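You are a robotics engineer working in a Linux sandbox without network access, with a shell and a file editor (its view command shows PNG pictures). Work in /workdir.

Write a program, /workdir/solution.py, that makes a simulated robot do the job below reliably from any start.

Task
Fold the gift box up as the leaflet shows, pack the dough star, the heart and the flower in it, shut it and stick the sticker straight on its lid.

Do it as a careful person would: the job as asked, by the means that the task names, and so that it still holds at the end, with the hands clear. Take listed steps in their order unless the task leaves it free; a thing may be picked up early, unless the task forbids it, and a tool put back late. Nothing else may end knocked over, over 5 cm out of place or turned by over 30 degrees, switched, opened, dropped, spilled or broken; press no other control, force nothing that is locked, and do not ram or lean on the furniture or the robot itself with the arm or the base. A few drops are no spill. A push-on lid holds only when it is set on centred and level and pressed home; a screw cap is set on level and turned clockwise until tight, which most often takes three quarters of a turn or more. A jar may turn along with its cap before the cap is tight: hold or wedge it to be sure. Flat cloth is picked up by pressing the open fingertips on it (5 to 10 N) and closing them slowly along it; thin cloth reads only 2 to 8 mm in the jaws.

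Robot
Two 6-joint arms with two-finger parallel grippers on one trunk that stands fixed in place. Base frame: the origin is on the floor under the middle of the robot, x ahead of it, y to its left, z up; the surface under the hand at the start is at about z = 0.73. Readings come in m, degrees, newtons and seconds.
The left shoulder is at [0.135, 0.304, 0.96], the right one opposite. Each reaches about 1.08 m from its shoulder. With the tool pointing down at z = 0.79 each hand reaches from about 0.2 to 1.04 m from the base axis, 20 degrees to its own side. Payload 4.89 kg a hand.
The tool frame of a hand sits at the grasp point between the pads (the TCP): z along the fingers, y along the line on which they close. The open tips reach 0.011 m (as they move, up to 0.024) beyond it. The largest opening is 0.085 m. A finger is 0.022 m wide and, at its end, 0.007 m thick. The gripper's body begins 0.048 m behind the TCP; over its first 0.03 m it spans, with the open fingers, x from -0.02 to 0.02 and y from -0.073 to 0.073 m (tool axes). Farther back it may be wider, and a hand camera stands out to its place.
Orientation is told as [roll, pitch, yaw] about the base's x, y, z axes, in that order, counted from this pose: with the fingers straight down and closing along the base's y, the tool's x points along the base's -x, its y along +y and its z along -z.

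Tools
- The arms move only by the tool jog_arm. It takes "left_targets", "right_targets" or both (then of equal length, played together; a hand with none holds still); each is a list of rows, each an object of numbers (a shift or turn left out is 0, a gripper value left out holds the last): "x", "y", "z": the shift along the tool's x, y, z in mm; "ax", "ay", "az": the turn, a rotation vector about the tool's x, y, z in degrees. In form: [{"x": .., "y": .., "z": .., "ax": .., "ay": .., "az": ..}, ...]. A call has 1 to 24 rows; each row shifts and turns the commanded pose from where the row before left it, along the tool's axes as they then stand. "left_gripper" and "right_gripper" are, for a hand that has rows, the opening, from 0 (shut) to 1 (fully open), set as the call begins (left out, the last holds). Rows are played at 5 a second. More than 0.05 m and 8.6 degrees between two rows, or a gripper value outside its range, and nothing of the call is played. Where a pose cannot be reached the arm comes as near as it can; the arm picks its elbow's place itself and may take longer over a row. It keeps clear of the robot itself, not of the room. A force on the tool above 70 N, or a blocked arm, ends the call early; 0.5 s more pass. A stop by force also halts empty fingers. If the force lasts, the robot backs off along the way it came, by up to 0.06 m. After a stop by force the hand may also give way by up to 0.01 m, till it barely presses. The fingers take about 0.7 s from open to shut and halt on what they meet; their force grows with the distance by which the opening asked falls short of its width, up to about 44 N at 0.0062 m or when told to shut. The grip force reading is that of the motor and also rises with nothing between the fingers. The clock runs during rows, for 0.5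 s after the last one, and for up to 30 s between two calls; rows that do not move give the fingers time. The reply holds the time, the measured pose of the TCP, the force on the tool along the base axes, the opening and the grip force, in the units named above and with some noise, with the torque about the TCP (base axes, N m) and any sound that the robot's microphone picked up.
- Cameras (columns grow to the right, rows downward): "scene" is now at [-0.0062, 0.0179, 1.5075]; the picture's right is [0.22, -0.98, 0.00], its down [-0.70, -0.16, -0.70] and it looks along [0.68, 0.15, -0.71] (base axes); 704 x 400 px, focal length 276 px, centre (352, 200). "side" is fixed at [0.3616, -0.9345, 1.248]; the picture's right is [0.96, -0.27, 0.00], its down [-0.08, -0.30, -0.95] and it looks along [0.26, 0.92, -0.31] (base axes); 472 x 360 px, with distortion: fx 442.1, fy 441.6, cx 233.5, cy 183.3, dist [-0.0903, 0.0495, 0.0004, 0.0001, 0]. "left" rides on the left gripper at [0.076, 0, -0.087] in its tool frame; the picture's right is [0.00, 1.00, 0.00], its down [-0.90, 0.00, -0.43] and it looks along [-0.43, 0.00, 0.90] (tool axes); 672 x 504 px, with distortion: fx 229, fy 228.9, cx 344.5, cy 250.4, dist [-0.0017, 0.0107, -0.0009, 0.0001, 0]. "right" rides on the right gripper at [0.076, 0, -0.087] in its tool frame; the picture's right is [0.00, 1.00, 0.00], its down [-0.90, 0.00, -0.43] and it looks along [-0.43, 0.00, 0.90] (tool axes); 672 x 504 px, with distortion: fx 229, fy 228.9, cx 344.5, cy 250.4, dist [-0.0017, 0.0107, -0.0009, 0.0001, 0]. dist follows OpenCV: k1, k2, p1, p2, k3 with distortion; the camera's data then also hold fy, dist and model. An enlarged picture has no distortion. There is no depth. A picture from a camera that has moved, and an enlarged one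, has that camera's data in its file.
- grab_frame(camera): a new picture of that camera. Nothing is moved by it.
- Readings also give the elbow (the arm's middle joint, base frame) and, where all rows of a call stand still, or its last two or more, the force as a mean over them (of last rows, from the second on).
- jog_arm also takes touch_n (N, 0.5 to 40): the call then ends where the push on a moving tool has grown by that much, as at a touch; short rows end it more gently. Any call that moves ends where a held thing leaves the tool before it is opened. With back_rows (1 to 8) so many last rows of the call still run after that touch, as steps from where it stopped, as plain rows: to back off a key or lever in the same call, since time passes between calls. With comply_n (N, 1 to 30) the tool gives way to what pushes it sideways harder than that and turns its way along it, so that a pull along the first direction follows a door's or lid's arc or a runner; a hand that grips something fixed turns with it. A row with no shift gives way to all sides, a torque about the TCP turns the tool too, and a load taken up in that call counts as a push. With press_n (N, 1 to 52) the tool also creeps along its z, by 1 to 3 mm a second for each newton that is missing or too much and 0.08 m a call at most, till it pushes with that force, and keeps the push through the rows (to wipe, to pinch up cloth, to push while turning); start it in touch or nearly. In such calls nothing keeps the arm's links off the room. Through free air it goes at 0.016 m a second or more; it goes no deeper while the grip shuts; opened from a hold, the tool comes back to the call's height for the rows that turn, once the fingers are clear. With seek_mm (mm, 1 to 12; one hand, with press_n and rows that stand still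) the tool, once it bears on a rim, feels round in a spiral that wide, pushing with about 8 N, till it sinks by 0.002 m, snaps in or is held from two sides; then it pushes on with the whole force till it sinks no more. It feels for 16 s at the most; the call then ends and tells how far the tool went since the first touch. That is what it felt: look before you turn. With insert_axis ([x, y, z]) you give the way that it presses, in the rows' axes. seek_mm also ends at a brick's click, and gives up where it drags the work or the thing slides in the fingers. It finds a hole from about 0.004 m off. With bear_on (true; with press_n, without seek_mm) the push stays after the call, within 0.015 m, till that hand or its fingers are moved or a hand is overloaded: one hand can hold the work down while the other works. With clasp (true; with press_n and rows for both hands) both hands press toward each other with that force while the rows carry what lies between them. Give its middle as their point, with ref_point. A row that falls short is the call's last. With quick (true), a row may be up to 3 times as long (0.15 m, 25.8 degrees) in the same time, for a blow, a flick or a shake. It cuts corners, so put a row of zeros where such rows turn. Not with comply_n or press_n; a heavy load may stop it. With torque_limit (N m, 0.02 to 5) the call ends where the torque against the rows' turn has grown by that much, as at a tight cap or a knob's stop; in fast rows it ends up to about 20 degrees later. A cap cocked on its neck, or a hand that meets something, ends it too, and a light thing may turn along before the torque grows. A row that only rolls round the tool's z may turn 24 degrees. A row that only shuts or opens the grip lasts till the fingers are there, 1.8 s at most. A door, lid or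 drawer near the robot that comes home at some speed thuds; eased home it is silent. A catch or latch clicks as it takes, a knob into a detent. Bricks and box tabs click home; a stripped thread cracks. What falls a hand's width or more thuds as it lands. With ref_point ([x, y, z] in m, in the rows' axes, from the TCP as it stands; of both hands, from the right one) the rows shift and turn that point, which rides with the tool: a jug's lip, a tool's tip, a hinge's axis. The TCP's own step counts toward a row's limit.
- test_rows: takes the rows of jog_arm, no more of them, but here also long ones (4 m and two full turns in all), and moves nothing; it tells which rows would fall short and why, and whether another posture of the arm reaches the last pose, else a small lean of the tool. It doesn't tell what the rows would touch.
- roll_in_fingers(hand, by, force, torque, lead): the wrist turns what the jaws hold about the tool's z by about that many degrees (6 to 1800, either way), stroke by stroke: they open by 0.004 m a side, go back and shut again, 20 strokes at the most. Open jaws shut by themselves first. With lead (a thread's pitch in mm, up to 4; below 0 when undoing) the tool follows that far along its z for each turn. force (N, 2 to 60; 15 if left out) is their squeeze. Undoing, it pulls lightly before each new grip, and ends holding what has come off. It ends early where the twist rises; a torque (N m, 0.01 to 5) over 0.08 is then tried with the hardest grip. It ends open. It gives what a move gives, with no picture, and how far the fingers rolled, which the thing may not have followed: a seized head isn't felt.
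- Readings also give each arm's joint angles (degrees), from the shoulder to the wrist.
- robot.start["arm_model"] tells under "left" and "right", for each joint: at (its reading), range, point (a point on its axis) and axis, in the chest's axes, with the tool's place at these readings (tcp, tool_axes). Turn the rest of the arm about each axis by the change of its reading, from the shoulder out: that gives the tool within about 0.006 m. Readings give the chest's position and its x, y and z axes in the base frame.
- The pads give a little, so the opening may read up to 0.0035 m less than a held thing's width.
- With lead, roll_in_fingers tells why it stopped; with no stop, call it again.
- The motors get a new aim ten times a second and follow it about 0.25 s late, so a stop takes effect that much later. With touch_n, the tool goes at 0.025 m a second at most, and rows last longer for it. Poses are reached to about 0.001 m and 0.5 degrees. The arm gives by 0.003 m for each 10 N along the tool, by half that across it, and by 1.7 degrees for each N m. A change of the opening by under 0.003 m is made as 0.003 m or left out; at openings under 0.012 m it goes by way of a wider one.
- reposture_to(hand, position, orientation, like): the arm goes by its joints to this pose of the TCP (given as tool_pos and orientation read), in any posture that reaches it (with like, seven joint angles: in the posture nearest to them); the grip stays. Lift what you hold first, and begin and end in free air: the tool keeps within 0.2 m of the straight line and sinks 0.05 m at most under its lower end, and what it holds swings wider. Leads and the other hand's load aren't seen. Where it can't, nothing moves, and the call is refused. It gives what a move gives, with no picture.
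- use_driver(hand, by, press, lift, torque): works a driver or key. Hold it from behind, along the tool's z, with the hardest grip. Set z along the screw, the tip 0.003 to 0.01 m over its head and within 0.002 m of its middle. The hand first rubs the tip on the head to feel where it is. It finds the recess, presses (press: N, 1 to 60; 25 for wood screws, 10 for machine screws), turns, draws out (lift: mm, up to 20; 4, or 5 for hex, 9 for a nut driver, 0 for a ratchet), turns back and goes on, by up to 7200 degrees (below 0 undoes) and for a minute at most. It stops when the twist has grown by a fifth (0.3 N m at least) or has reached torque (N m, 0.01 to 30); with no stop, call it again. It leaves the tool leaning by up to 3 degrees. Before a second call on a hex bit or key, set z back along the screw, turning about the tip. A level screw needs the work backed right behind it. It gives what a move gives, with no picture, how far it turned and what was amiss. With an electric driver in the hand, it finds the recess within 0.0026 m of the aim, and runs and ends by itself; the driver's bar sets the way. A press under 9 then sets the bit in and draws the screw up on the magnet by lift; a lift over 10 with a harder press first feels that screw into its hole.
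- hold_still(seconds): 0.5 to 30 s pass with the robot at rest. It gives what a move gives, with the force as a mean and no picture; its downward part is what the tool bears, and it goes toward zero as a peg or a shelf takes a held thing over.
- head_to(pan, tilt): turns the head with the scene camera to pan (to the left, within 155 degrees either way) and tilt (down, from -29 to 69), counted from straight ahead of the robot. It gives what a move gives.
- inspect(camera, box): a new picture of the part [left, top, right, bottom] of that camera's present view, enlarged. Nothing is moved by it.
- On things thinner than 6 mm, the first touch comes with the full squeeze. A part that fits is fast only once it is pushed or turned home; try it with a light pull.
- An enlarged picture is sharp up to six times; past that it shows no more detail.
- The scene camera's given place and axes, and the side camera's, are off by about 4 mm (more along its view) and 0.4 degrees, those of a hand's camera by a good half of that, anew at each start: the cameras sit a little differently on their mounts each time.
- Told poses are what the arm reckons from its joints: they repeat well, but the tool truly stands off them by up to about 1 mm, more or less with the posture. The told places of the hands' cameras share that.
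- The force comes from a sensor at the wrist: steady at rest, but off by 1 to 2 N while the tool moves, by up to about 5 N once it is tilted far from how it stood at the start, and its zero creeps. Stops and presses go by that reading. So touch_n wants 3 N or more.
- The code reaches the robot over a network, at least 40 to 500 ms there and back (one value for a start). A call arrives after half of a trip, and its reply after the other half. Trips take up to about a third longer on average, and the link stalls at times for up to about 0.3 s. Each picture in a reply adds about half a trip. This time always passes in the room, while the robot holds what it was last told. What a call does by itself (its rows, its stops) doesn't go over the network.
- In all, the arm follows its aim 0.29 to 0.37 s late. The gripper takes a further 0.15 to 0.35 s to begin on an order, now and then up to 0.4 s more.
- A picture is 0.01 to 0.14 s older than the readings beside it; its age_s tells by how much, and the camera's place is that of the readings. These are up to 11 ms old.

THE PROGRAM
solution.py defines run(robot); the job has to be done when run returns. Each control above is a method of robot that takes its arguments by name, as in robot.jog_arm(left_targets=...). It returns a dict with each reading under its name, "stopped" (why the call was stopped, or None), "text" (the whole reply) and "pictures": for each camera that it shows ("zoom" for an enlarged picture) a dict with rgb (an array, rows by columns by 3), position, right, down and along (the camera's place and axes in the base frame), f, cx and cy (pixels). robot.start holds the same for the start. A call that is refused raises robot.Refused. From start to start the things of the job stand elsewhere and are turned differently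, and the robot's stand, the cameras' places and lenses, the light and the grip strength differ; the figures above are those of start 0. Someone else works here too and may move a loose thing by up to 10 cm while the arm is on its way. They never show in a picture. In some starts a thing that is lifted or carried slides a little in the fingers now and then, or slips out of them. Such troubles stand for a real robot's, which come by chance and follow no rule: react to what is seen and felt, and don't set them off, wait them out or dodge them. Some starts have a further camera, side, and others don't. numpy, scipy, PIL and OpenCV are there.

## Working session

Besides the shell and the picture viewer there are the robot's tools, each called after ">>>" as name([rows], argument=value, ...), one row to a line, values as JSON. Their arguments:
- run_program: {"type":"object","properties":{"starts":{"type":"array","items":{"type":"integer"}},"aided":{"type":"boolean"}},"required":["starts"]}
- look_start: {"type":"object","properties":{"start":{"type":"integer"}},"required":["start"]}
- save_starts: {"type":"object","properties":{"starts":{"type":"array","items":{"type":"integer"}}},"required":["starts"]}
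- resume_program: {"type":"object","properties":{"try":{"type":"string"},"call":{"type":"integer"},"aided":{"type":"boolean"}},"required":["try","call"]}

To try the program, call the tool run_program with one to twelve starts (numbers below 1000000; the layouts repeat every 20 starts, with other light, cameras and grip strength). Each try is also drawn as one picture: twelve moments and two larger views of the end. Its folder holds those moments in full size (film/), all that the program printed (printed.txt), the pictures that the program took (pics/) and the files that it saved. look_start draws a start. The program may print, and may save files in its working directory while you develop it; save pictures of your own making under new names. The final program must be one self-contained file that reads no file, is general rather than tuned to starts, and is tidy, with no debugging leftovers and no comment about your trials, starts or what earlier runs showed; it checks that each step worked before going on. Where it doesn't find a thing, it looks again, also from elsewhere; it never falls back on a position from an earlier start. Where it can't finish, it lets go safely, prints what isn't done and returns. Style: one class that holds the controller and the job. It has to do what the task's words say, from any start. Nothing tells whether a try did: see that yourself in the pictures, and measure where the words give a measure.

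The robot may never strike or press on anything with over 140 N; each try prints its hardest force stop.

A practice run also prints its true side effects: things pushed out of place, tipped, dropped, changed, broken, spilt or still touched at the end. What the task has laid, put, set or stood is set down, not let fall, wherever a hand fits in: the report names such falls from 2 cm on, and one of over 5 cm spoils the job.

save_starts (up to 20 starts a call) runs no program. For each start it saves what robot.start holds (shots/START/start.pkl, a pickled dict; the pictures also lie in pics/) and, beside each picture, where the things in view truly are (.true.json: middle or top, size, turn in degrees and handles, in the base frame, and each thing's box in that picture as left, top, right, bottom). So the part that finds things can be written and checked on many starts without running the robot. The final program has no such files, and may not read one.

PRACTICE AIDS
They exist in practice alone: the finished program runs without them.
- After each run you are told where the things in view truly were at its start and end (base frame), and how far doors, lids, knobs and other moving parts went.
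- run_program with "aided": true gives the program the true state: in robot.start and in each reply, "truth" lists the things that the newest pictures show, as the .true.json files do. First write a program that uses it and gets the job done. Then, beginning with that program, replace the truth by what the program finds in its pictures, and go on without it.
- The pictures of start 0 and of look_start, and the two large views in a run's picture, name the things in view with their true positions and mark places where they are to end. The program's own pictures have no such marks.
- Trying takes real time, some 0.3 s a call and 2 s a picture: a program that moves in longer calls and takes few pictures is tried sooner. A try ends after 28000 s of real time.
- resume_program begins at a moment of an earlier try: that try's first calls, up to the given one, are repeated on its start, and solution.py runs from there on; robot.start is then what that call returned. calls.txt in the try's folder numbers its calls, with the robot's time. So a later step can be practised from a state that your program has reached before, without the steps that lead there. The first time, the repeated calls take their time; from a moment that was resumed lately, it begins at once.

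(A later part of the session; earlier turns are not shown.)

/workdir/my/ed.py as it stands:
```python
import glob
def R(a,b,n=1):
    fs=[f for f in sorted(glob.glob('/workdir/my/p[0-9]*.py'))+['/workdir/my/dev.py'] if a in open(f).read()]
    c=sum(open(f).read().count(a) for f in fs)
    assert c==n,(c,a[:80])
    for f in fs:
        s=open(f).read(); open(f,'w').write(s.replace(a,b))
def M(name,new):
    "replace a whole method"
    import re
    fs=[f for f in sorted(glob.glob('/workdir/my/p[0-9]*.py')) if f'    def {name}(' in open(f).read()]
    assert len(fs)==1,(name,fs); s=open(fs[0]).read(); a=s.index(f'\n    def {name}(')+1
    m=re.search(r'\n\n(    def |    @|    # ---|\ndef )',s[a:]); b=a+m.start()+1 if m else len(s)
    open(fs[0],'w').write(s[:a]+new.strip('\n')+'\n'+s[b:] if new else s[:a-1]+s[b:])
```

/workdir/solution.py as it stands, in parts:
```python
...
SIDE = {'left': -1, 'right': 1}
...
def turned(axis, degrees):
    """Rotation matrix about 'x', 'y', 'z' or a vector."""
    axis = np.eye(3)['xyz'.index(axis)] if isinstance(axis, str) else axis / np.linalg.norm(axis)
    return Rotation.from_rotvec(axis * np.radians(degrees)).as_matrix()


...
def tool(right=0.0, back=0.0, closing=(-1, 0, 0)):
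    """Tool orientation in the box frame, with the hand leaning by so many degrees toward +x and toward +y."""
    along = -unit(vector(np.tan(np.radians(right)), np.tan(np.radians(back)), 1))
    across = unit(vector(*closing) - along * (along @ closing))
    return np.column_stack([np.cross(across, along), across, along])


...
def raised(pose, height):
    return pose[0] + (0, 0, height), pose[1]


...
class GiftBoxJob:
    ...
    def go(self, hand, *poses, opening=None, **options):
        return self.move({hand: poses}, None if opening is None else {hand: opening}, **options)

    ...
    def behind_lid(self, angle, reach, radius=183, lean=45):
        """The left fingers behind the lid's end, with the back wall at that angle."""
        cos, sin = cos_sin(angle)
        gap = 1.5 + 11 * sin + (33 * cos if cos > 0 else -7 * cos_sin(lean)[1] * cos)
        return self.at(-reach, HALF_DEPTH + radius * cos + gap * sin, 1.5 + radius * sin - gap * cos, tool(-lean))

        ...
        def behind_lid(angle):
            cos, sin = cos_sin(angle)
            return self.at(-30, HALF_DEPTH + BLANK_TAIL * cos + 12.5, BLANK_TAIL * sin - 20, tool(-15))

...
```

```bash
cd /workdir; cat > /tmp/e.py <<'E'
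import sys; sys.path.insert(0,'/workdir/my')
from ed import *
R('''        self.go('left', raised(self.behind_lid(start, 150), 25), self.behind_lid(start, 110), self.behind_lid(start, 59),
''','''        dive = [raised(self.behind_lid(start, reach), height) for reach, height in ((130, 40), (100, 12), (85, 0), (59, 0))]
        self.go('left', *dive,
''')
R('step=15, wait=1, touch_n=35)','step=15, wait=1, touch_n=15)')
R("turned('z', slant) @ tool(SIDE[hand] * 10))","turned('z', slant) @ tool(SIDE[hand] * 10, -3))")
E
python3 /tmp/e.py; my/mk final; diff my/final_v1.py solution.py; awk 'length>126' solution.py
```

```text
729c729
<         paths = {hand: [compose(self.edge, (vector(*point, 0), turned('z', slant) @ tool(SIDE[hand] * 10)))
---
>         paths = {hand: [compose(self.edge, (vector(*point, 0), turned('z', slant) @ tool(SIDE[hand] * 10, -3)))
740c740
<                   step=15, wait=1)
---
>                   step=15, wait=1, touch_n=15)
855c855,856
<         self.go('left', raised(self.behind_lid(start, 150), 25), self.behind_lid(start, 110), self.behind_lid(start, 59),
---
>         dive = [raised(self.behind_lid(start, reach), height) for reach, height in ((130, 40), (100, 12), (85, 0), (59, 0))]
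>         self.go('left', *dive,
929a931,935
>     def tipped(self, hand, angle, pose):
>         """Where a pose that rides with the box comes to, when the box is tipped over the crease on that hand's side."""
>         crease = self.at(SIDE[hand] * 88, 0, 0, np.eye(3))
>         return compose((crease[0], crease[1] @ turned('y', SIDE[hand] * angle)), relative(crease, pose))
> 
935,938c941
<         hinge = self.at(SIDE[hand] * 88, 0, 0, np.eye(3))
<         grasp = relative(hinge, pinch)
<         angles = np.linspace(0, SIDE[hand] * (54 + 4 * attempt), 7)
<         tipped = [compose(compose(hinge, (vector(0, 0, 4), turned('y', angle))), grasp) for angle in angles]
---
>         tipped = [raised(self.tipped(hand, angle, pinch), 4) for angle in np.linspace(0, 54 + 4 * attempt, 7)]
972,976c975,983
<         self.hold_box(OTHER[hand])
<         start = min(self.box[f'{hand} wall'], 70)
<         self.arrive(hand, backed(under_flap(start, 14), 120), opening=0)
<         self.go(hand, under_flap(start, 14), under_flap(start, -2),
<                 *(under_flap(angle) for angle in range(30, 81, 10) if angle > start), finger(145, 86))
---
>         holder, start = OTHER[hand], min(self.box[f'{hand} wall'], 70)
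>         self.hold_box(holder)
>         pinch = self.aim[holder]
>         lifted = partial(self.tipped, holder, 6)        # so the finger gets under the flap above anything that lies there
>         self.arrive(hand, lifted(backed(under_flap(start, 14), 120)), opening=0)
>         low = [under_flap(start, 14), under_flap(start, -2), under_flap(start + 12)]
>         self.move({holder: [lifted(pinch)] * len(low) + [pinch],
>                    hand: [*map(lifted, low), *(under_flap(angle) for angle in range(50, 81, 10) if angle > start + 20),
>                           finger(145, 86)]})
```

>>> run_program(starts=[71,72,57,44,40,41,45,46,48,50,67,73])

```text
start 71: the program ran to its end; ended at 248 s after 118 calls; force stops 0; side effects: none; picture: runs/085_start71/film.png
truly, at the start (base frame, m): gift box middle [0.529, 0.006, 0.731], turned -147.0 degrees; dough star middle [0.695, 0.384, 0.739], turned -159.0 degrees; gift box inside top [0.531, 0.003, 0.733], turned -147.0 degrees; heart middle [0.437, 0.209, 0.739], turned -143.0 degrees; flower middle [0.577, 0.302, 0.739], turned 152.0 degrees; sticker middle [0.535, -0.294, 0.805], turned -125.0 degrees; gift box lid middle [0.619, -0.134, 0.731], turned to -0.0 degrees (shut 90.0, open 0.0); dough bead middle [0.56, 0.485, 0.748], turned 90.0 degrees; gift box left lid wing middle [0.701, -0.082, 0.731], turned to 0.0 degrees (shut 90.0, open 0.0); gift box back wall middle [0.575, -0.065, 0.731], turned to -0.0 degrees (shut 90.0, open 0.0); leg piece middle [0.479, 0.499, 0.735], turned 25.0 degrees; gift box left back ear middle [0.666, -0.004, 0.731], turned to 0.0 degrees (shut 90.0, open 0.0); gift box tuck flap middle [0.662, -0.2, 0.731], turned to -0.0 degrees (shut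 90.0, open 0.0); gift box right lid wing middle [0.538, -0.187, 0.731], turned to 0.0 degrees (shut 90.0, open 0.0); gift box right back ear middle [0.482, -0.123, 0.731], turned to 0.0 degrees (shut 90.0, open 0.0); gift box left outer wall middle [0.626, 0.069, 0.731], turned to -0.0 degrees (shut 90.0, open 0.0)
truly, at the end (base frame, m): gift box middle [0.504, -0.04, 0.732], turned -111.0 degrees; dough star middle [0.695, 0.384, 0.739], turned -159.0 degrees; gift box inside top [0.508, -0.041, 0.733], turned -111.0 degrees; heart middle [0.437, 0.209, 0.739], turned -143.0 degrees; flower middle [0.577, 0.302, 0.739], turned 152.0 degrees; sticker middle [0.535, -0.294, 0.805], turned -125.0 degrees; dough bead middle [0.48, 0.6, 0.748], turned 90.0 degrees; yellow two-by-three brick middle [0.479, -0.547, 0.742], turned 90.0 degrees; white two-by-two brick middle [0.543, -0.541, 0.742], turned 90.0 degrees; dough bead middle [0.47, 0.69, 0.748], turned 90.0 degrees; black round brick middle [0.468, -0.489, 0.742], turned 90.0 degrees; leg piece middle [0.479, 0.499, 0.735], turned 25.0 degrees; dough bead middle [0.56, 0.485, 0.748], turned 90.0 degrees; yellow two-by-four brick middle [0.543, -0.465, 0.742], turned -92.0 degrees; red two-by-three brick middle [0.604, -0.516, 0.742], turned 90.0 degrees; black round brick middle [0.467, -0.437, 0.742], turned -92.0 degrees
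truly, parts that move: gift box lid turns from 90 (shut) to 0 (open) degrees: -0 at the start, -0 to -0 on the way, 0 at the end; gift box left lid wing turns from 90 (shut) to 0 (open) degrees: 0 at the start, 0 to 0 on the way, 0 at the end; gift box back wall turns from 90 (shut) to 0 (open) degrees: -0 at the start, -0.1 to -0 on the way, 0 at the end; gift box left back ear turns from 90 (shut) to 0 (open) degrees: 0 at the start, 0 to 0.3 on the way, 0.3 at the end; gift box tuck flap turns from 90 (shut) to 0 (open) degrees: -0 at the start, -0 to 0.4 on the way, 0.4 at the end; gift box right lid wing turns from 90 (shut) to 0 (open) degrees: 0 at the start, 0 to 0.3 on the way, 0.3 at the end; gift box right back ear turns from 90 (shut) to 0 (open) degrees: 0 at the start, 0 to 0.3 on the way, 0.3 at the end; gift box left outer wall turns from 90 (shut) to 0 (open) degrees: -0 at the start, -0 to -0 on the way, -0 at the end
Stopped: 16 attempts did not do it. Not done: bring the blank to the table's edge, calibrate the head camera, start the back crease, fold the front wall, raise the back wall, fold the back wall, fold the right ears, fold the left ears, start the left crease, set the back wall upright, fold the left side, start the right crease, fold the right side, fold the tuck, fold the right wing, fold the left wing, pack the star, pack the heart, pack the flower, shut the box, stick the sticker on.

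start 72: the program ran to its end; ended at 276 s after 118 calls; force stops 0; side effects: none; picture: runs/085_start72/film.png
truly, at the start (base frame, m): gift box middle [0.632, -0.092, 0.731], turned 54.0 degrees; dough star middle [0.821, 0.26, 0.739], turned 106.0 degrees; gift box inside top [0.628, -0.09, 0.733], turned 54.0 degrees; heart middle [0.667, 0.266, 0.739], turned -159.0 degrees; flower middle [0.598, 0.192, 0.739], turned 103.0 degrees; sticker middle [0.622, -0.387, 0.805], turned -59.0 degrees; dough bead middle [0.66, 0.435, 0.748], turned 90.0 degrees; tail knob middle [0.76, 0.435, 0.747], turned -90.0 degrees; gift box left front ear middle [0.633, -0.229, 0.731], turned to -0.0 degrees (shut 90.0, open 0.0); gift box left outer wall middle [0.563, -0.185, 0.731], turned to -0.0 degrees (shut 90.0, open 0.0); gift box front wall middle [0.699, -0.142, 0.731], turned to 0.0 degrees (shut 90.0, open 0.0); gift box left wall top middle [0.544, -0.21, 0.731], turned to 0.0 degrees (shut 90.0, open 0.0); sticker feeder middle [0.673, -0.356, 0.767], turned -59.0 degrees; gift box right inner wall middle [0.737, 0.051, 0.731], turned to 0.0 degrees (shut 90.0, open 0.0); gift box right lid wing middle [0.554, 0.086, 0.731], turned to 0.0 degrees (shut 90.0, open 0.0); gift box right back ear middle [0.63, 0.045, 0.731], turned to 0.0 degrees (shut 90.0, open 0.0)
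truly, at the end (base frame, m): gift box middle [0.589, -0.109, 0.732], turned 11.0 degrees; dough star middle [0.821, 0.26, 0.739], turned 106.0 degrees; gift box inside top [0.588, -0.105, 0.733], turned 11.0 degrees; heart middle [0.667, 0.266, 0.739], turned -159.0 degrees; flower middle [0.598, 0.192, 0.739], turned 103.0 degrees; sticker middle [0.622, -0.387, 0.805], turned -59.0 degrees; dough bead middle [0.58, 0.55, 0.748], turned 90.0 degrees; dough bead middle [0.57, 0.64, 0.748], turned 90.0 degrees; black round brick middle [0.568, -0.539, 0.742], turned 90.0 degrees; yellow two-by-three brick middle [0.579, -0.597, 0.742], turned 90.0 degrees; black round brick middle [0.567, -0.487, 0.742], turned -92.0 degrees; white two-by-two brick middle [0.643, -0.591, 0.742], turned 90.0 degrees; yellow two-by-four brick middle [0.643, -0.515, 0.742], turned -92.0 degrees; leg piece middle [0.579, 0.449, 0.735], turned 25.0 degrees; leg piece middle [0.579, 0.742, 0.735], turned -20.0 degrees; dough bead middle [0.66, 0.435, 0.748], turned 90.0 degrees
truly, parts that move: gift box left front ear turns from 90 (shut) to 0 (open) degrees: -0 at the start, -0 to 0.1 on the way, 0.1 at the end; gift box left outer wall turns from 90 (shut) to 0 (open) degrees: -0 at the start, -0 to 0.1 on the way, 0 at the end; gift box front wall turns from 90 (shut) to 0 (open) degrees: 0 at the start, 0 to 0 on the way, 0 at the end; gift box left wall top turns from 90 (shut) to 0 (open) degrees: 0 at the start, 0 to 0 on the way, -0 at the end; gift box right inner wall turns from 90 (shut) to 0 (open) degrees: 0 at the start, 0 to 0 on the way, 0 at the end; gift box right lid wing turns from 90 (shut) to 0 (open) degrees: 0 at the start, 0 to 0.2 on the way, 0.2 at the end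; gift box right back ear turns from 90 (shut) to 0 (open) degrees: 0 at the start, 0 to 0.2 on the way, 0.2 at the end; gift box lid turns from 90 (shut) to 0 (open) degrees: -0 at the start, -0.1 to -0 on the way, 0 at the end
Stopped: 16 attempts did not do it. Not done: bring the blank to the table's edge, calibrate the head camera, start the back crease, fold the front wall, raise the back wall, fold the back wall, fold the right ears, fold the left ears, start the left crease, set the back wall upright, fold the left side, start the right crease, fold the right side, fold the tuck, fold the right wing, fold the left wing, pack the star, pack the heart, pack the flower, shut the box, stick the sticker on.

start 57: the program ran to its end; ended at 714 s after 345 calls; force stops 0; side effects: none; picture: runs/085_start57/film.png
truly, at the start (base frame, m): gift box middle [0.585, 0.07, 0.731], turned -99.0 degrees; dough star middle [0.653, 0.349, 0.739], turned 0.0 degrees; gift box inside top [0.589, 0.07, 0.733], turned -99.0 degrees; heart middle [0.786, 0.366, 0.739], turned -122.0 degrees; flower middle [0.786, 0.216, 0.739], turned -129.0 degrees; sticker middle [0.6, -0.253, 0.805], turned -117.0 degrees; sticker feeder middle [0.653, -0.28, 0.767], turned -117.0 degrees; gift box right inner wall middle [0.556, -0.104, 0.731], turned to 0.0 degrees (shut 90.0, open 0.0); gift box right wall top middle [0.561, -0.074, 0.731], turned to 0.0 degrees (shut 90.0, open 0.0); gift box right outer wall middle [0.566, -0.044, 0.731], turned to -0.0 degrees (shut 90.0, open 0.0); gift box right back ear middle [0.648, -0.051, 0.731], turned to 0.0 degrees (shut 90.0, open 0.0); gift box left inner wall middle [0.614, 0.245, 0.731], turned to 0.0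 degrees (shut 90.0, open 0.0); gift box left front ear middle [0.521, 0.192, 0.731], turned to -0.0 degrees (shut 90.0, open 0.0); gift box left wall top middle [0.609, 0.215, 0.731], turned to 0.0 degrees (shut 90.0, open 0.0); gift box left outer wall middle [0.604, 0.185, 0.731], turned to -0.0 degrees (shut 90.0, open 0.0); gift box right front ear middle [0.485, -0.024, 0.731], turned to -0.0 degrees (shut 90.0, open 0.0)
truly, at the end (base frame, m): gift box middle [0.542, 0.064, 0.731], turned -93.0 degrees; dough star middle [0.572, 0.113, 0.742], turned -3.0 degrees; gift box inside top [0.546, 0.064, 0.733], turned -93.0 degrees; heart middle [0.522, 0.073, 0.742], turned -92.0 degrees; flower middle [0.564, 0.043, 0.742], turned 177.0 degrees; sticker middle [0.539, 0.046, 0.786], turned -92.0 degrees; dough bead middle [0.58, 0.6, 0.748], turned 90.0 degrees; yellow two-by-three brick middle [0.579, -0.547, 0.742], turned 90.0 degrees; black round brick middle [0.568, -0.489, 0.742], turned 90.0 degrees; dough bead middle [0.57, 0.69, 0.748], turned 90.0 degrees; leg piece middle [0.579, 0.499, 0.735], turned 25.0 degrees; white two-by-two brick middle [0.643, -0.54, 0.742], turned 90.0 degrees; black round brick middle [0.567, -0.436, 0.742], turned -92.0 degrees; dough bead middle [0.66, 0.485, 0.748], turned 90.0 degrees; yellow two-by-four brick middle [0.643, -0.465, 0.742], turned -92.0 degrees; red two-by-three brick middle [0.704, -0.515, 0.742], turned 90.0 degrees
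truly, parts that move: gift box right inner wall turns from 90 (shut) to 0 (open) degrees: 0 at the start, 0 to 108.9 on the way, 97.9 at the end; gift box right wall top turns from 90 (shut) to 0 (open) degrees: 0 at the start, -0.2 to 99.1 on the way, 81.3 at the end; gift box right outer wall turns from 90 (shut) to 0 (open) degrees: -0 at the start, -0.2 to 90.5 on the way, 89.6 at the end; gift box right back ear turns from 90 (shut) to 0 (open) degrees: 0 at the start, -28.6 to 159.8 on the way, 89.5 at the end; gift box left inner wall turns from 90 (shut) to 0 (open) degrees: 0 at the start, 0 to 108.8 on the way, 96.9 at the end; gift box left front ear turns from 90 (shut) to 0 (open) degrees: -0 at the start, -15.9 to 166.3 on the way, 89.5 at the end; gift box left wall top turns from 90 (shut) to 0 (open) degrees: 0 at the start, -0.2 to 98 on the way, 82.3 at the end; gift box left outer wall turns from 90 (shut) to 0 (open) degrees: -0 at the start, -0 to 90.5 on the way, 89.5 at the end
The box is folded, packed, shut and labelled.

start 44: the program ran to its end; ended at 781 s after 379 calls; force stops 0; side effects: none; picture: runs/085_start44/film.png
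truly, at the start (base frame, m): gift box middle [0.559, 0.153, 0.731], turned -125.0 degrees; dough star middle [0.643, 0.407, 0.739], turned -177.0 degrees; gift box inside top [0.562, 0.151, 0.733], turned -125.0 degrees; heart middle [0.771, 0.218, 0.739], turned -115.0 degrees; flower middle [0.498, 0.378, 0.739], turned -39.0 degrees; sticker middle [0.662, -0.3, 0.805], turned -98.0 degrees; gift box right lid wing middle [0.639, -0.023, 0.731], turned to 0.0 degrees (shut 90.0, open 0.0); gift box right back ear middle [0.563, 0.016, 0.731], turned to 0.0 degrees (shut 90.0, open 0.0); leg piece middle [0.529, 0.499, 0.735], turned 25.0 degrees; dough bead middle [0.61, 0.485, 0.748], turned 90.0 degrees; gift box lid middle [0.695, 0.057, 0.731], turned to -0.0 degrees (shut 90.0, open 0.0); gift box tuck flap middle [0.759, 0.011, 0.731], turned to -0.0 degrees (shut 90.0, open 0.0); gift box right inner wall middle [0.456, 0.009, 0.731], turned to 0.0 degrees (shut 90.0, open 0.0); gift box right wall top middle [0.474, 0.033, 0.731], turned to 0.0 degrees (shut 90.0, open 0.0); gift box left front ear middle [0.555, 0.29, 0.731], turned to -0.0 degrees (shut 90.0, open 0.0); gift box right outer wall middle [0.492, 0.058, 0.731], turned to -0.0 degrees (shut 90.0, open 0.0)
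truly, at the end (base frame, m): gift box middle [0.484, 0.096, 0.731], turned -88.0 degrees; dough star middle [0.506, 0.145, 0.742], turned 131.0 degrees; gift box inside top [0.488, 0.096, 0.733], turned -88.0 degrees; heart middle [0.459, 0.103, 0.742], turned -87.0 degrees; flower middle [0.505, 0.078, 0.742], turned -59.0 degrees; sticker middle [0.484, 0.081, 0.786], turned -88.0 degrees; dough bead middle [0.53, 0.6, 0.748], turned 90.0 degrees; yellow two-by-three brick middle [0.529, -0.547, 0.742], turned 90.0 degrees; dough bead middle [0.52, 0.69, 0.748], turned 90.0 degrees; black round brick middle [0.518, -0.489, 0.742], turned 90.0 degrees; leg piece middle [0.529, 0.499, 0.735], turned 25.0 degrees; white two-by-two brick middle [0.593, -0.541, 0.742], turned 90.0 degrees; dough bead middle [0.61, 0.485, 0.748], turned 90.0 degrees; black round brick middle [0.517, -0.437, 0.742], turned -92.0 degrees; yellow two-by-four brick middle [0.593, -0.465, 0.742], turned -92.0 degrees; red two-by-three brick middle [0.654, -0.516, 0.742], turned 90.0 degrees
truly, parts that move: gift box right lid wing turns from 90 (shut) to 0 (open) degrees: 0 at the start, 0 to 160.5 on the way, 88.9 at the end; gift box right back ear turns from 90 (shut) to 0 (open) degrees: 0 at the start, -38.8 to 167.2 on the way, 89.5 at the end; gift box lid turns from 90 (shut) to 0 (open) degrees: -0 at the start, -3.4 to 91.5 on the way, 91.5 at the end; gift box tuck flap turns from 90 (shut) to 0 (open) degrees: -0 at the start, -0 to 123.2 on the way, 88 at the end; gift box right inner wall turns from 90 (shut) to 0 (open) degrees: 0 at the start, 0 to 109.8 on the way, 97 at the end; gift box right wall top turns from 90 (shut) to 0 (open) degrees: 0 at the start, -0.1 to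 98.9 on the way, 82.2 at the end; gift box left front ear turns from 90 (shut) to 0 (open) degrees: -0 at the start, -8.8 to 169.7 on the way, 89.5 at the end; gift box right outer wall turns from 90 (shut) to 0 (open) degrees: -0 at the start, -0.2 to 90.5 on the way, 89.5 at the end
The box is folded, packed, shut and labelled.

start 40: the program ran to its end; ended at 833 s after 379 calls; force stops 0; side effects: none; picture: runs/085_start40/film.png
truly, at the start (base frame, m): gift box middle [0.629, 0.135, 0.731], turned -76.0 degrees; dough star middle [0.602, 0.493, 0.739], turned 108.0 degrees; gift box inside top [0.633, 0.136, 0.733], turned -76.0 degrees; heart middle [0.852, 0.459, 0.739], turned 79.0 degrees; flower middle [0.61, 0.393, 0.739], turned -91.0 degrees; sticker middle [0.746, -0.132, 0.805], turned -103.0 degrees; gift box right front ear middle [0.575, 0.009, 0.731], turned to -0.0 degrees (shut 90.0, open 0.0); gift box right inner wall middle [0.672, -0.037, 0.731], turned to 0.0 degrees (shut 90.0, open 0.0); gift box right wall top middle [0.665, -0.007, 0.731], turned to 0.0 degrees (shut 90.0, open 0.0); gift box right outer wall middle [0.657, 0.023, 0.731], turned to -0.0 degrees (shut 90.0, open 0.0); leg piece middle [0.629, 0.599, 0.735], turned 25.0 degrees; dough bead middle [0.71, 0.585, 0.748], turned 90.0 degrees; gift box front wall middle [0.548, 0.115, 0.731], turned to 0.0 degrees (shut 90.0, open 0.0); gift box left inner wall middle [0.586, 0.307, 0.731], turned to 0.0 degrees (shut 90.0, open 0.0); gift box right back ear middle [0.736, 0.049, 0.731], turned to 0.0 degrees (shut 90.0, open 0.0); dough bead middle [0.63, 0.7, 0.748], turned 90.0 degrees
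truly, at the end (base frame, m): gift box middle [0.599, 0.093, 0.731], turned -93.0 degrees; dough star middle [0.626, 0.142, 0.742], turned 59.0 degrees; gift box inside top [0.603, 0.092, 0.733], turned -93.0 degrees; heart middle [0.582, 0.101, 0.742], turned 85.0 degrees; flower middle [0.621, 0.072, 0.742], turned -63.0 degrees; sticker middle [0.594, 0.08, 0.786], turned -93.0 degrees; leg piece middle [0.629, 0.599, 0.735], turned 25.0 degrees; dough bead middle [0.63, 0.7, 0.748], turned 90.0 degrees; yellow two-by-three brick middle [0.629, -0.447, 0.742], turned 90.0 degrees; dough bead middle [0.71, 0.585, 0.748], turned 90.0 degrees; black round brick middle [0.618, -0.389, 0.742], turned 90.0 degrees; dough bead middle [0.62, 0.79, 0.748], turned 90.0 degrees; white two-by-two brick middle [0.693, -0.441, 0.742], turned 90.0 degrees; black round brick middle [0.617, -0.337, 0.742], turned -92.0 degrees; green base plate middle [0.747, -0.63, 0.735], turned 90.0 degrees; yellow two-by-four brick middle [0.693, -0.365, 0.742], turned -92.0 degrees
truly, parts that move: gift box right front ear turns from 90 (shut) to 0 (open) degrees: -0 at the start, -8.9 to 166.4 on the way, 89.5 at the end; gift box right inner wall turns from 90 (shut) to 0 (open) degrees: 0 at the start, 0 to 108.3 on the way, 95.1 at the end; gift box right wall top turns from 90 (shut) to 0 (open) degrees: 0 at the start, -0.2 to 99.1 on the way, 84.1 at the end; gift box right outer wall turns from 90 (shut) to 0 (open) degrees: -0 at the start, -0.2 to 90.5 on the way, 89.5 at the end; gift box front wall turns from 90 (shut) to 0 (open) degrees: 0 at the start, 0 to 139 on the way, 89.6 at the end; gift box left inner wall turns from 90 (shut) to 0 (open) degrees: 0 at the start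, 0 to 109.8 on the way, 96.3 at the end; gift box right back ear turns from 90 (shut) to 0 (open) degrees: 0 at the start, -27.8 to 159.6 on the way, 89.5 at the end; gift box left wall top turns from 90 (shut) to 0 (open) degrees: 0 at the start, -0.2 to 98.9 on the way, 82.9 at the end
The box is folded, packed, shut and labelled.

start 41: the program ran to its end; ended at 766 s after 354 calls; force stops 0; side effects: none; picture: runs/085_start41/film.png
truly, at the start (base frame, m): gift box middle [0.571, -0.043, 0.731], turned -105.0 degrees; dough star middle [0.54, 0.266, 0.739], turned -55.0 degrees; gift box inside top [0.575, -0.044, 0.733], turned -105.0 degrees; heart middle [0.85, 0.325, 0.739], turned -35.0 degrees; flower middle [0.636, 0.213, 0.739], turned -166.0 degrees; sticker middle [0.703, -0.315, 0.805], turned -117.0 degrees; dough bead middle [0.66, 0.435, 0.748], turned 90.0 degrees; leg piece middle [0.579, 0.449, 0.735], turned 25.0 degrees; gift box right outer wall middle [0.541, -0.155, 0.731], turned to -0.0 degrees (shut 90.0, open 0.0); gift box right wall top middle [0.533, -0.185, 0.731], turned to 0.0 degrees (shut 90.0, open 0.0); gift box right inner wall middle [0.525, -0.214, 0.731], turned to 0.0 degrees (shut 90.0, open 0.0); gift box right front ear middle [0.463, -0.128, 0.731], turned to -0.0 degrees (shut 90.0, open 0.0); gift box right back ear middle [0.622, -0.171, 0.731], turned to 0.0 degrees (shut 90.0, open 0.0); dough bead middle [0.58, 0.55, 0.748], turned 90.0 degrees; tail knob middle [0.76, 0.435, 0.747], turned -90.0 degrees; gift box front wall middle [0.49, -0.021, 0.731], turned to 0.0 degrees (shut 90.0, open 0.0)
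truly, at the end (base frame, m): gift box middle [0.544, -0.061, 0.731], turned -93.0 degrees; dough star middle [0.576, -0.014, 0.742], turned -75.0 degrees; gift box inside top [0.548, -0.061, 0.733], turned -93.0 degrees; heart middle [0.525, -0.055, 0.742], turned -94.0 degrees; flower middle [0.57, -0.084, 0.742], turned 179.0 degrees; sticker middle [0.546, -0.083, 0.786], turned -93.0 degrees; dough bead middle [0.58, 0.55, 0.748], turned 90.0 degrees; dough bead middle [0.57, 0.64, 0.748], turned 90.0 degrees; black round brick middle [0.568, -0.539, 0.742], turned 90.0 degrees; yellow two-by-three brick middle [0.579, -0.597, 0.742], turned 90.0 degrees; black round brick middle [0.567, -0.487, 0.742], turned -92.0 degrees; white two-by-two brick middle [0.643, -0.591, 0.742], turned 90.0 degrees; leg piece middle [0.579, 0.449, 0.735], turned 25.0 degrees; yellow two-by-four brick middle [0.643, -0.515, 0.742], turned -92.0 degrees; leg piece middle [0.579, 0.742, 0.735], turned -20.0 degrees; dough bead middle [0.66, 0.435, 0.748], turned 90.0 degrees
truly, parts that move: gift box right outer wall turns from 90 (shut) to 0 (open) degrees: -0 at the start, -0.2 to 90.5 on the way, 89.5 at the end; gift box right wall top turns from 90 (shut) to 0 (open) degrees: 0 at the start, -0.2 to 99.2 on the way, 81.7 at the end; gift box right inner wall turns from 90 (shut) to 0 (open) degrees: 0 at the start, 0 to 107.5 on the way, 97.5 at the end; gift box right front ear turns from 90 (shut) to 0 (open) degrees: -0 at the start, -6.9 to 162.3 on the way, 89.5 at the end; gift box right back ear turns from 90 (shut) to 0 (open) degrees: 0 at the start, -27.8 to 161.4 on the way, 89.5 at the end; gift box front wall turns from 90 (shut) to 0 (open) degrees: 0 at the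 start, 0 to 138.1 on the way, 89.4 at the end; gift box left inner wall turns from 90 (shut) to 0 (open) degrees: 0 at the start, 0 to 110.1 on the way, 97.6 at the end; gift box left wall top turns from 90 (shut) to 0 (open) degrees: 0 at the start, -0.2 to 98.5 on the way, 81.6 at the end
The box is folded, packed, shut and labelled.

start 45: the program ran to its end; ended at 686 s after 352 calls; force stops 0; side effects: home flower broken; picture: runs/085_start45/film.png
truly, at the start (base frame, m): gift box middle [0.457, 0.064, 0.731], turned -92.0 degrees; dough star middle [0.463, 0.375, 0.739], turned -78.0 degrees; gift box inside top [0.461, 0.064, 0.733], turned -92.0 degrees; heart middle [0.582, 0.286, 0.739], turned 91.0 degrees; flower middle [0.731, 0.275, 0.739], turned -64.0 degrees; sticker middle [0.618, -0.226, 0.805], turned -92.0 degrees; sticker feeder middle [0.678, -0.227, 0.767], turned -92.0 degrees; dough bead middle [0.56, 0.485, 0.748], turned 90.0 degrees; gift box right lid wing middle [0.622, -0.037, 0.731], turned to 0.0 degrees (shut 90.0, open 0.0); gift box right back ear middle [0.536, -0.047, 0.731], turned to 0.0 degrees (shut 90.0, open 0.0); tail knob middle [0.66, 0.485, 0.747], turned -90.0 degrees; dough bead middle [0.48, 0.6, 0.748], turned 90.0 degrees; gift box right inner wall middle [0.452, -0.113, 0.731], turned to 0.0 degrees (shut 90.0, open 0.0); leg piece middle [0.479, 0.499, 0.735], turned 25.0 degrees; gift box right wall top middle [0.453, -0.082, 0.731], turned to 0.0 degrees (shut 90.0, open 0.0); gift box right outer wall middle [0.454, -0.052, 0.731], turned to -0.0 degrees (shut 90.0, open 0.0)
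truly, at the end (base frame, m): gift box middle [0.426, 0.059, 0.731], turned -92.0 degrees; dough star middle [0.456, 0.105, 0.742], turned -87.0 degrees; gift box inside top [0.43, 0.058, 0.733], turned -92.0 degrees; heart middle [0.403, 0.066, 0.742], turned 90.0 degrees; flower middle [0.444, 0.038, 0.742], turned -62.0 degrees; sticker middle [0.425, 0.043, 0.786], turned -93.0 degrees; dough bead middle [0.48, 0.6, 0.748], turned 90.0 degrees; yellow two-by-three brick middle [0.479, -0.547, 0.742], turned 90.0 degrees; white two-by-two brick middle [0.543, -0.541, 0.742], turned 90.0 degrees; dough bead middle [0.47, 0.69, 0.748], turned 90.0 degrees; black round brick middle [0.468, -0.489, 0.742], turned 90.0 degrees; leg piece middle [0.479, 0.499, 0.735], turned 25.0 degrees; dough bead middle [0.56, 0.485, 0.748], turned 90.0 degrees; yellow two-by-four brick middle [0.543, -0.465, 0.742], turned -92.0 degrees; red two-by-three brick middle [0.604, -0.516, 0.742], turned 90.0 degrees; black round brick middle [0.467, -0.437, 0.742], turned -92.0 degrees
truly, parts that move: gift box right lid wing turns from 90 (shut) to 0 (open) degrees: 0 at the start, 0 to 158.3 on the way, 88.9 at the end; gift box right back ear turns from 90 (shut) to 0 (open) degrees: 0 at the start, -37.6 to 162.2 on the way, 89.5 at the end; gift box right inner wall turns from 90 (shut) to 0 (open) degrees: 0 at the start, 0 to 108 on the way, 97.6 at the end; gift box right wall top turns from 90 (shut) to 0 (open) degrees: 0 at the start, -0.2 to 99.2 on the way, 81.6 at the end; gift box right outer wall turns from 90 (shut) to 0 (open) degrees: -0 at the start, -0.2 to 90.5 on the way, 89.5 at the end; gift box left inner wall turns from 90 (shut) to 0 (open) degrees: 0 at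 the start, 0 to 109.3 on the way, 96.3 at the end; gift box left wall top turns from 90 (shut) to 0 (open) degrees: 0 at the start, -0.2 to 99.2 on the way, 82.9 at the end; gift box left outer wall turns from 90 (shut) to 0 (open) degrees: -0 at the start, -0 to 90.5 on the way, 89.5 at the end
The box is folded, packed, shut and labelled.

start 46: the program ran to its end; ended at 707 s after 343 calls; force stops 0; side effects: none; picture: runs/085_start46/film.png
truly, at the start (base frame, m): gift box middle [0.647, 0.108, 0.731], turned -88.0 degrees; dough star middle [0.707, 0.415, 0.739], turned -74.0 degrees; gift box inside top [0.651, 0.108, 0.733], turned -88.0 degrees; heart middle [0.941, 0.302, 0.739], turned 13.0 degrees; flower middle [0.788, 0.349, 0.739], turned 74.0 degrees; sticker middle [0.783, -0.228, 0.805], turned -83.0 degrees; gift box left inner wall middle [0.641, 0.285, 0.731], turned to 0.0 degrees (shut 90.0, open 0.0); gift box left front ear middle [0.56, 0.215, 0.731], turned to -0.0 degrees (shut 90.0, open 0.0); gift box left wall top middle [0.642, 0.255, 0.731], turned to 0.0 degrees (shut 90.0, open 0.0); gift box left outer wall middle [0.643, 0.224, 0.731], turned to -0.0 degrees (shut 90.0, open 0.0); gift box left back ear middle [0.726, 0.221, 0.731], turned to 0.0 degrees (shut 90.0, open 0.0); gift box right front ear middle [0.568, -0.005, 0.731], turned to -0.0 degrees (shut 90.0, open 0.0); leg piece middle [0.679, 0.549, 0.735], turned 25.0 degrees; gift box right inner wall middle [0.653, -0.069, 0.731], turned to 0.0 degrees (shut 90.0, open 0.0); gift box right wall top middle [0.652, -0.039, 0.731], turned to 0.0 degrees (shut 90.0, open 0.0); gift box front wall middle [0.563, 0.105, 0.731], turned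 to -0.0 degrees (shut 90.0, open 0.0)
truly, at the end (base frame, m): gift box middle [0.643, 0.096, 0.731], turned -92.0 degrees; dough star middle [0.673, 0.143, 0.742], turned -87.0 degrees; gift box inside top [0.647, 0.096, 0.733], turned -92.0 degrees; heart middle [0.625, 0.103, 0.742], turned 87.0 degrees; flower middle [0.663, 0.076, 0.742], turned 58.0 degrees; sticker middle [0.639, 0.079, 0.786], turned -91.0 degrees; dough bead middle [0.68, 0.65, 0.748], turned 90.0 degrees; leg piece middle [0.679, 0.549, 0.735], turned 25.0 degrees; yellow two-by-three brick middle [0.679, -0.497, 0.742], turned 90.0 degrees; black round brick middle [0.668, -0.439, 0.742], turned 90.0 degrees; dough bead middle [0.67, 0.74, 0.748], turned 90.0 degrees; black round brick middle [0.667, -0.387, 0.742], turned -92.0 degrees; dough bead middle [0.76, 0.535, 0.748], turned 90.0 degrees; white two-by-two brick middle [0.743, -0.491, 0.742], turned 90.0 degrees; yellow two-by-four brick middle [0.743, -0.415, 0.742], turned -92.0 degrees
truly, parts that move: gift box left inner wall turns from 90 (shut) to 0 (open) degrees: 0 at the start, 0 to 109.3 on the way, 96.5 at the end; gift box left front ear turns from 90 (shut) to 0 (open) degrees: -0 at the start, -10.3 to 163 on the way, 89.5 at the end; gift box left wall top turns from 90 (shut) to 0 (open) degrees: 0 at the start, -0.2 to 98.1 on the way, 82.6 at the end; gift box left outer wall turns from 90 (shut) to 0 (open) degrees: -0 at the start, -0 to 90.5 on the way, 89.5 at the end; gift box left back ear turns from 90 (shut) to 0 (open) degrees: 0 at the start, -27.8 to 163.2 on the way, 89.5 at the end; gift box right front ear turns from 90 (shut) to 0 (open) degrees: -0 at the start, -10.3 to 164.1 on the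 way, 89.5 at the end; gift box right inner wall turns from 90 (shut) to 0 (open) degrees: 0 at the start, 0 to 110.6 on the way, 95.7 at the end; gift box right wall top turns from 90 (shut) to 0 (open) degrees: 0 at the start, -0.2 to 99 on the way, 83.5 at the end
The box is folded, packed, shut and labelled.

start 48: the program ran to its end; ended at 686 s after 326 calls; force stops 0; side effects: none; picture: runs/085_start48/film.png
truly, at the start (base frame, m): gift box middle [0.66, 0.138, 0.731], turned -84.0 degrees; dough star middle [0.779, 0.422, 0.739], turned 88.0 degrees; gift box inside top [0.664, 0.138, 0.733], turned -84.0 degrees; heart middle [0.886, 0.406, 0.739], turned 38.0 degrees; flower middle [0.688, 0.409, 0.739], turned -17.0 degrees; sticker middle [0.718, -0.195, 0.805], turned -127.0 degrees; gift box right front ear middle [0.589, 0.02, 0.731], turned to -0.0 degrees (shut 90.0, open 0.0); gift box right inner wall middle [0.678, -0.039, 0.731], turned to 0.0 degrees (shut 90.0, open 0.0); gift box right wall top middle [0.675, -0.009, 0.731], turned to 0.0 degrees (shut 90.0, open 0.0); gift box right outer wall middle [0.672, 0.022, 0.731], turned to -0.0 degrees (shut 90.0, open 0.0); leg piece middle [0.629, 0.549, 0.735], turned 25.0 degrees; gift box left inner wall middle [0.643, 0.314, 0.731], turned to 0.0 degrees (shut 90.0, open 0.0); gift box left front ear middle [0.567, 0.239, 0.731], turned to -0.0 degrees (shut 90.0, open 0.0); gift box front wall middle [0.577, 0.129, 0.731], turned to 0.0 degrees (shut 90.0, open 0.0); gift box left wall top middle [0.646, 0.284, 0.731], turned to 0.0 degrees (shut 90.0, open 0.0); dough bead middle [0.71, 0.535, 0.748], turned 90.0 degrees
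truly, at the end (base frame, m): gift box middle [0.588, 0.106, 0.731], turned -89.0 degrees; dough star middle [0.613, 0.156, 0.742], turned 71.0 degrees; gift box inside top [0.592, 0.106, 0.733], turned -89.0 degrees; heart middle [0.57, 0.113, 0.742], turned 92.0 degrees; flower middle [0.611, 0.086, 0.742], turned 0.0 degrees; sticker middle [0.59, 0.087, 0.786], turned -90.0 degrees; dough bead middle [0.63, 0.65, 0.748], turned 90.0 degrees; leg piece middle [0.629, 0.549, 0.735], turned 25.0 degrees; yellow two-by-three brick middle [0.629, -0.497, 0.742], turned 90.0 degrees; black round brick middle [0.618, -0.439, 0.742], turned 90.0 degrees; dough bead middle [0.62, 0.74, 0.748], turned 90.0 degrees; dough bead middle [0.71, 0.535, 0.748], turned 90.0 degrees; white two-by-two brick middle [0.693, -0.491, 0.742], turned 90.0 degrees; black round brick middle [0.617, -0.387, 0.742], turned -92.0 degrees; yellow two-by-four brick middle [0.693, -0.415, 0.742], turned -92.0 degrees; green base plate middle [0.747, -0.68, 0.735], turned 90.0 degrees
truly, parts that move: gift box right front ear turns from 90 (shut) to 0 (open) degrees: -0 at the start, -3 to 164.8 on the way, 89.5 at the end; gift box right inner wall turns from 90 (shut) to 0 (open) degrees: 0 at the start, 0 to 108.9 on the way, 95.4 at the end; gift box right wall top turns from 90 (shut) to 0 (open) degrees: 0 at the start, 0 to 99.2 on the way, 83.8 at the end; gift box right outer wall turns from 90 (shut) to 0 (open) degrees: -0 at the start, -0.2 to 90.5 on the way, 89.5 at the end; gift box left inner wall turns from 90 (shut) to 0 (open) degrees: 0 at the start, 0 to 110.2 on the way, 96.3 at the end; gift box left front ear turns from 90 (shut) to 0 (open) degrees: -0 at the start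, -3 to 164.2 on the way, 89.5 at the end; gift box front wall turns from 90 (shut) to 0 (open) degrees: 0 at the start, 0 to 136 on the way, 89.5 at the end; gift box left wall top turns from 90 (shut) to 0 (open) degrees: 0 at the start, -0.1 to 98.8 on the way, 82.9 at the end
The box is folded, packed, shut and labelled.

start 50: the program ran to its end; ended at 43 s after 26 calls; force stops 0; side effects: none; picture: runs/085_start50/film.png
truly, at the start (base frame, m): gift box middle [0.664, 0.053, 0.731], turned -107.0 degrees; dough star middle [0.834, 0.434, 0.739], turned 124.0 degrees; gift box inside top [0.668, 0.052, 0.733], turned -107.0 degrees; heart middle [0.78, 0.271, 0.739], turned 62.0 degrees; flower middle [0.921, 0.308, 0.739], turned -65.0 degrees; sticker middle [0.738, -0.282, 0.805], turned -83.0 degrees; gift box right inner wall middle [0.611, -0.116, 0.731], turned to 0.0 degrees (shut 90.0, open 0.0); gift box right wall top middle [0.62, -0.087, 0.731], turned to 0.0 degrees (shut 90.0, open 0.0); gift box right front ear middle [0.552, -0.027, 0.731], turned to -0.0 degrees (shut 90.0, open 0.0); gift box right outer wall middle [0.629, -0.057, 0.731], turned to -0.0 degrees (shut 90.0, open 0.0); gift box left front ear middle [0.618, 0.183, 0.731], turned to -0.0 degrees (shut 90.0, open 0.0); gift box right back ear middle [0.71, -0.076, 0.731], turned to 0.0 degrees (shut 90.0, open 0.0); leg piece middle [0.679, 0.549, 0.735], turned 25.0 degrees; gift box left inner wall middle [0.717, 0.223, 0.731], turned to 0.0 degrees (shut 90.0, open 0.0); gift box left wall top middle [0.708, 0.194, 0.731], turned to 0.0 degrees (shut 90.0, open 0.0); gift box front wall middle [0.584, 0.078, 0.731], turned to 0.0 degrees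 (shut 90.0, open 0.0)
truly, at the end (base frame, m): gift box middle [0.662, 0.052, 0.732], turned -106.0 degrees; dough star middle [0.834, 0.434, 0.739], turned 124.0 degrees; gift box inside top [0.666, 0.051, 0.733], turned -106.0 degrees; heart middle [0.78, 0.271, 0.739], turned 62.0 degrees; flower middle [0.921, 0.308, 0.739], turned -65.0 degrees; sticker middle [0.738, -0.282, 0.805], turned -83.0 degrees; dough bead middle [0.68, 0.65, 0.748], turned 90.0 degrees; leg piece middle [0.679, 0.549, 0.735], turned 25.0 degrees; yellow two-by-three brick middle [0.679, -0.497, 0.742], turned 90.0 degrees; black round brick middle [0.668, -0.439, 0.742], turned 90.0 degrees; dough bead middle [0.67, 0.74, 0.748], turned 90.0 degrees; black round brick middle [0.667, -0.387, 0.742], turned -92.0 degrees; dough bead middle [0.76, 0.535, 0.748], turned 90.0 degrees; white two-by-two brick middle [0.743, -0.491, 0.742], turned 90.0 degrees; yellow two-by-four brick middle [0.743, -0.415, 0.742], turned -92.0 degrees
truly, parts that move: gift box right inner wall turns from 90 (shut) to 0 (open) degrees: 0 at the start, 0 to 0.2 on the way, 0.1 at the end; gift box right wall top turns from 90 (shut) to 0 (open) degrees: 0 at the start, -0.1 to 0 on the way, -0.1 at the end; gift box right front ear turns from 90 (shut) to 0 (open) degrees: -0 at the start, -0 to -0 on the way, 0 at the end; gift box right outer wall turns from 90 (shut) to 0 (open) degrees: -0 at the start, -0 to -0 on the way, -0 at the end; gift box left front ear turns from 90 (shut) to 0 (open) degrees: -0 at the start, -0 to -0 on the way, 0 at the end; gift box right back ear turns from 90 (shut) to 0 (open) degrees: 0 at the start, 0 to 0 on the way, 0 at the end; gift box left inner wall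 turns from 90 (shut) to 0 (open) degrees: 0 at the start, 0 to 0.1 on the way, 0.1 at the end; gift box left wall top turns from 90 (shut) to 0 (open) degrees: 0 at the start, -0.1 to 0 on the way, -0.1 at the end
Stopped: the box is not to be seen. Not done: bring the blank to the table's edge, calibrate the head camera, start the back crease, fold the front wall, raise the back wall, fold the back wall, fold the right ears, fold the left ears, start the left crease, set the back wall upright, fold the left side, start the right crease, fold the right side, fold the tuck, fold the right wing, fold the left wing, pack the star, pack the heart, pack the flower, shut the box, stick the sticker on.

start 67: the program ran to its end; ended at 776 s after 348 calls; force stops 0; side effects: none; picture: runs/085_start67/film.png
truly, at the start (base frame, m): gift box middle [0.681, 0.041, 0.731], turned -98.0 degrees; dough star middle [0.819, 0.344, 0.739], turned -135.0 degrees; gift box inside top [0.685, 0.04, 0.733], turned -98.0 degrees; heart middle [0.912, 0.335, 0.739], turned 67.0 degrees; flower middle [0.868, 0.193, 0.739], turned 107.0 degrees; sticker middle [0.702, -0.306, 0.805], turned -99.0 degrees; leg piece middle [0.679, 0.499, 0.735], turned 25.0 degrees; dough bead middle [0.76, 0.485, 0.748], turned 90.0 degrees; dough bead middle [0.68, 0.6, 0.748], turned 90.0 degrees; sticker feeder middle [0.761, -0.316, 0.767], turned -99.0 degrees; gift box right inner wall middle [0.656, -0.135, 0.731], turned to 0.0 degrees (shut 90.0, open 0.0); gift box right wall top middle [0.66, -0.105, 0.731], turned to 0.0 degrees (shut 90.0, open 0.0); gift box right outer wall middle [0.665, -0.074, 0.731], turned to -0.0 degrees (shut 90.0, open 0.0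); gift box right front ear middle [0.584, -0.056, 0.731], turned to -0.0 degrees (shut 90.0, open 0.0); tail knob middle [0.86, 0.485, 0.747], turned -90.0 degrees; dough bead middle [0.67, 0.69, 0.748], turned 90.0 degrees
truly, at the end (base frame, m): gift box middle [0.647, 0.021, 0.731], turned -91.0 degrees; dough star middle [0.678, 0.066, 0.742], turned -141.0 degrees; gift box inside top [0.651, 0.021, 0.733], turned -91.0 degrees; heart middle [0.63, 0.028, 0.742], turned 89.0 degrees; flower middle [0.673, 0.001, 0.742], turned 119.0 degrees; sticker middle [0.647, -0.001, 0.786], turned -93.0 degrees; dough bead middle [0.68, 0.6, 0.748], turned 90.0 degrees; yellow two-by-three brick middle [0.679, -0.547, 0.742], turned 90.0 degrees; black round brick middle [0.668, -0.489, 0.742], turned 90.0 degrees; dough bead middle [0.67, 0.69, 0.748], turned 90.0 degrees; leg piece middle [0.679, 0.499, 0.735], turned 25.0 degrees; black round brick middle [0.667, -0.437, 0.742], turned -92.0 degrees; white two-by-two brick middle [0.743, -0.541, 0.742], turned 90.0 degrees; yellow two-by-four brick middle [0.743, -0.465, 0.742], turned -92.0 degrees; dough bead middle [0.76, 0.485, 0.748], turned 90.0 degrees; leg piece middle [0.679, 0.792, 0.735], turned -20.0 degrees
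truly, parts that move: gift box right inner wall turns from 90 (shut) to 0 (open) degrees: 0 at the start, 0 to 108 on the way, 96.4 at the end; gift box right wall top turns from 90 (shut) to 0 (open) degrees: 0 at the start, -0.2 to 99 on the way, 82.8 at the end; gift box right outer wall turns from 90 (shut) to 0 (open) degrees: -0 at the start, -0.2 to 90.5 on the way, 89.5 at the end; gift box right front ear turns from 90 (shut) to 0 (open) degrees: -0 at the start, -6.4 to 162.5 on the way, 89.5 at the end; gift box left inner wall turns from 90 (shut) to 0 (open) degrees: 0 at the start, 0 to 109.8 on the way, 96.1 at the end; gift box left wall top turns from 90 (shut) to 0 (open) degrees: 0 at the start, -0.2 to 98.8 on the way, 83.1 at the end; gift box left outer wall turns from 90 (shut) to 0 (open) degrees: -0 at the start, -0 to 90.5 on the way, 89.5 at the end; gift box right back ear turns from 90 (shut) to 0 (open) degrees: 0 at the start, -27.7 to 161.5 on the way, 89.5 at the end
The box is folded, packed, shut and labelled.

start 73: the program ran to its end; ended at 936 s after 417 calls; force stops 0; side effects: none; picture: runs/085_start73/film.png
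truly, at the start (base frame, m): gift box middle [0.565, -0.099, 0.731], turned -106.0 degrees; dough star middle [0.662, 0.181, 0.739], turned -171.0 degrees; gift box inside top [0.569, -0.1, 0.733], turned -106.0 degrees; heart middle [0.55, 0.272, 0.739], turned -91.0 degrees; flower middle [0.553, 0.192, 0.739], turned -111.0 degrees; sticker middle [0.635, -0.337, 0.805], turned -91.0 degrees; tail knob middle [0.71, 0.385, 0.747], turned -90.0 degrees; dough bead middle [0.61, 0.385, 0.748], turned 90.0 degrees; gift box right outer wall middle [0.533, -0.21, 0.731], turned to -0.0 degrees (shut 90.0, open 0.0); gift box right wall top middle [0.524, -0.24, 0.731], turned to 0.0 degrees (shut 90.0, open 0.0); leg piece middle [0.529, 0.399, 0.735], turned 25.0 degrees; gift box right inner wall middle [0.516, -0.269, 0.731], turned to 0.0 degrees (shut 90.0, open 0.0); gift box right front ear middle [0.455, -0.181, 0.731], turned to -0.0 degrees (shut 90.0, open 0.0); gift box right back ear middle [0.614, -0.227, 0.731], turned to 0.0 degrees (shut 90.0, open 0.0); gift box front wall middle [0.485, -0.075, 0.731], turned to 0.0 degrees (shut 90.0, open 0.0); dough bead middle [0.53, 0.5, 0.748], turned 90.0 degrees
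truly, at the end (base frame, m): gift box middle [0.488, -0.063, 0.731], turned -90.0 degrees; dough star middle [0.514, -0.017, 0.742], turned 145.0 degrees; gift box inside top [0.492, -0.063, 0.733], turned -90.0 degrees; heart middle [0.467, -0.056, 0.742], turned -91.0 degrees; flower middle [0.514, -0.083, 0.742], turned -120.0 degrees; sticker middle [0.492, -0.087, 0.786], turned -90.0 degrees; dough bead middle [0.52, 0.59, 0.748], turned 90.0 degrees; black round brick middle [0.518, -0.589, 0.742], turned 90.0 degrees; black round brick middle [0.517, -0.537, 0.742], turned -92.0 degrees; dough bead middle [0.53, 0.5, 0.748], turned 90.0 degrees; yellow two-by-three brick middle [0.529, -0.647, 0.742], turned 90.0 degrees; yellow two-by-four brick middle [0.593, -0.565, 0.742], turned -92.0 degrees; white two-by-two brick middle [0.593, -0.641, 0.742], turned 90.0 degrees; leg piece middle [0.529, 0.692, 0.735], turned -20.0 degrees; red two-by-three brick middle [0.654, -0.616, 0.742], turned 90.0 degrees; yellow two-by-two brick middle [0.655, -0.546, 0.742], turned 94.0 degrees
truly, parts that move: gift box right outer wall turns from 90 (shut) to 0 (open) degrees: -0 at the start, -0.2 to 90.5 on the way, 89.5 at the end; gift box right wall top turns from 90 (shut) to 0 (open) degrees: 0 at the start, -0.3 to 99.2 on the way, 83.3 at the end; gift box right inner wall turns from 90 (shut) to 0 (open) degrees: 0 at the start, 0 to 103.6 on the way, 95.9 at the end; gift box right front ear turns from 90 (shut) to 0 (open) degrees: -0 at the start, -11.6 to 162.3 on the way, 89.5 at the end; gift box right back ear turns from 90 (shut) to 0 (open) degrees: 0 at the start, -27.3 to 162.7 on the way, 89.5 at the end; gift box front wall turns from 90 (shut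) to 0 (open) degrees: 0 at the start, 0 to 140.3 on the way, 89.4 at the end; gift box lid turns from 90 (shut) to 0 (open) degrees: -0 at the start, -3.7 to 91.5 on the way, 91.5 at the end; gift box back wall turns from 90 (shut) to 0 (open) degrees: -0 at the start, -0.1 to 147.4 on the way, 90.9 at the end
The box is folded, packed, shut and labelled.
```

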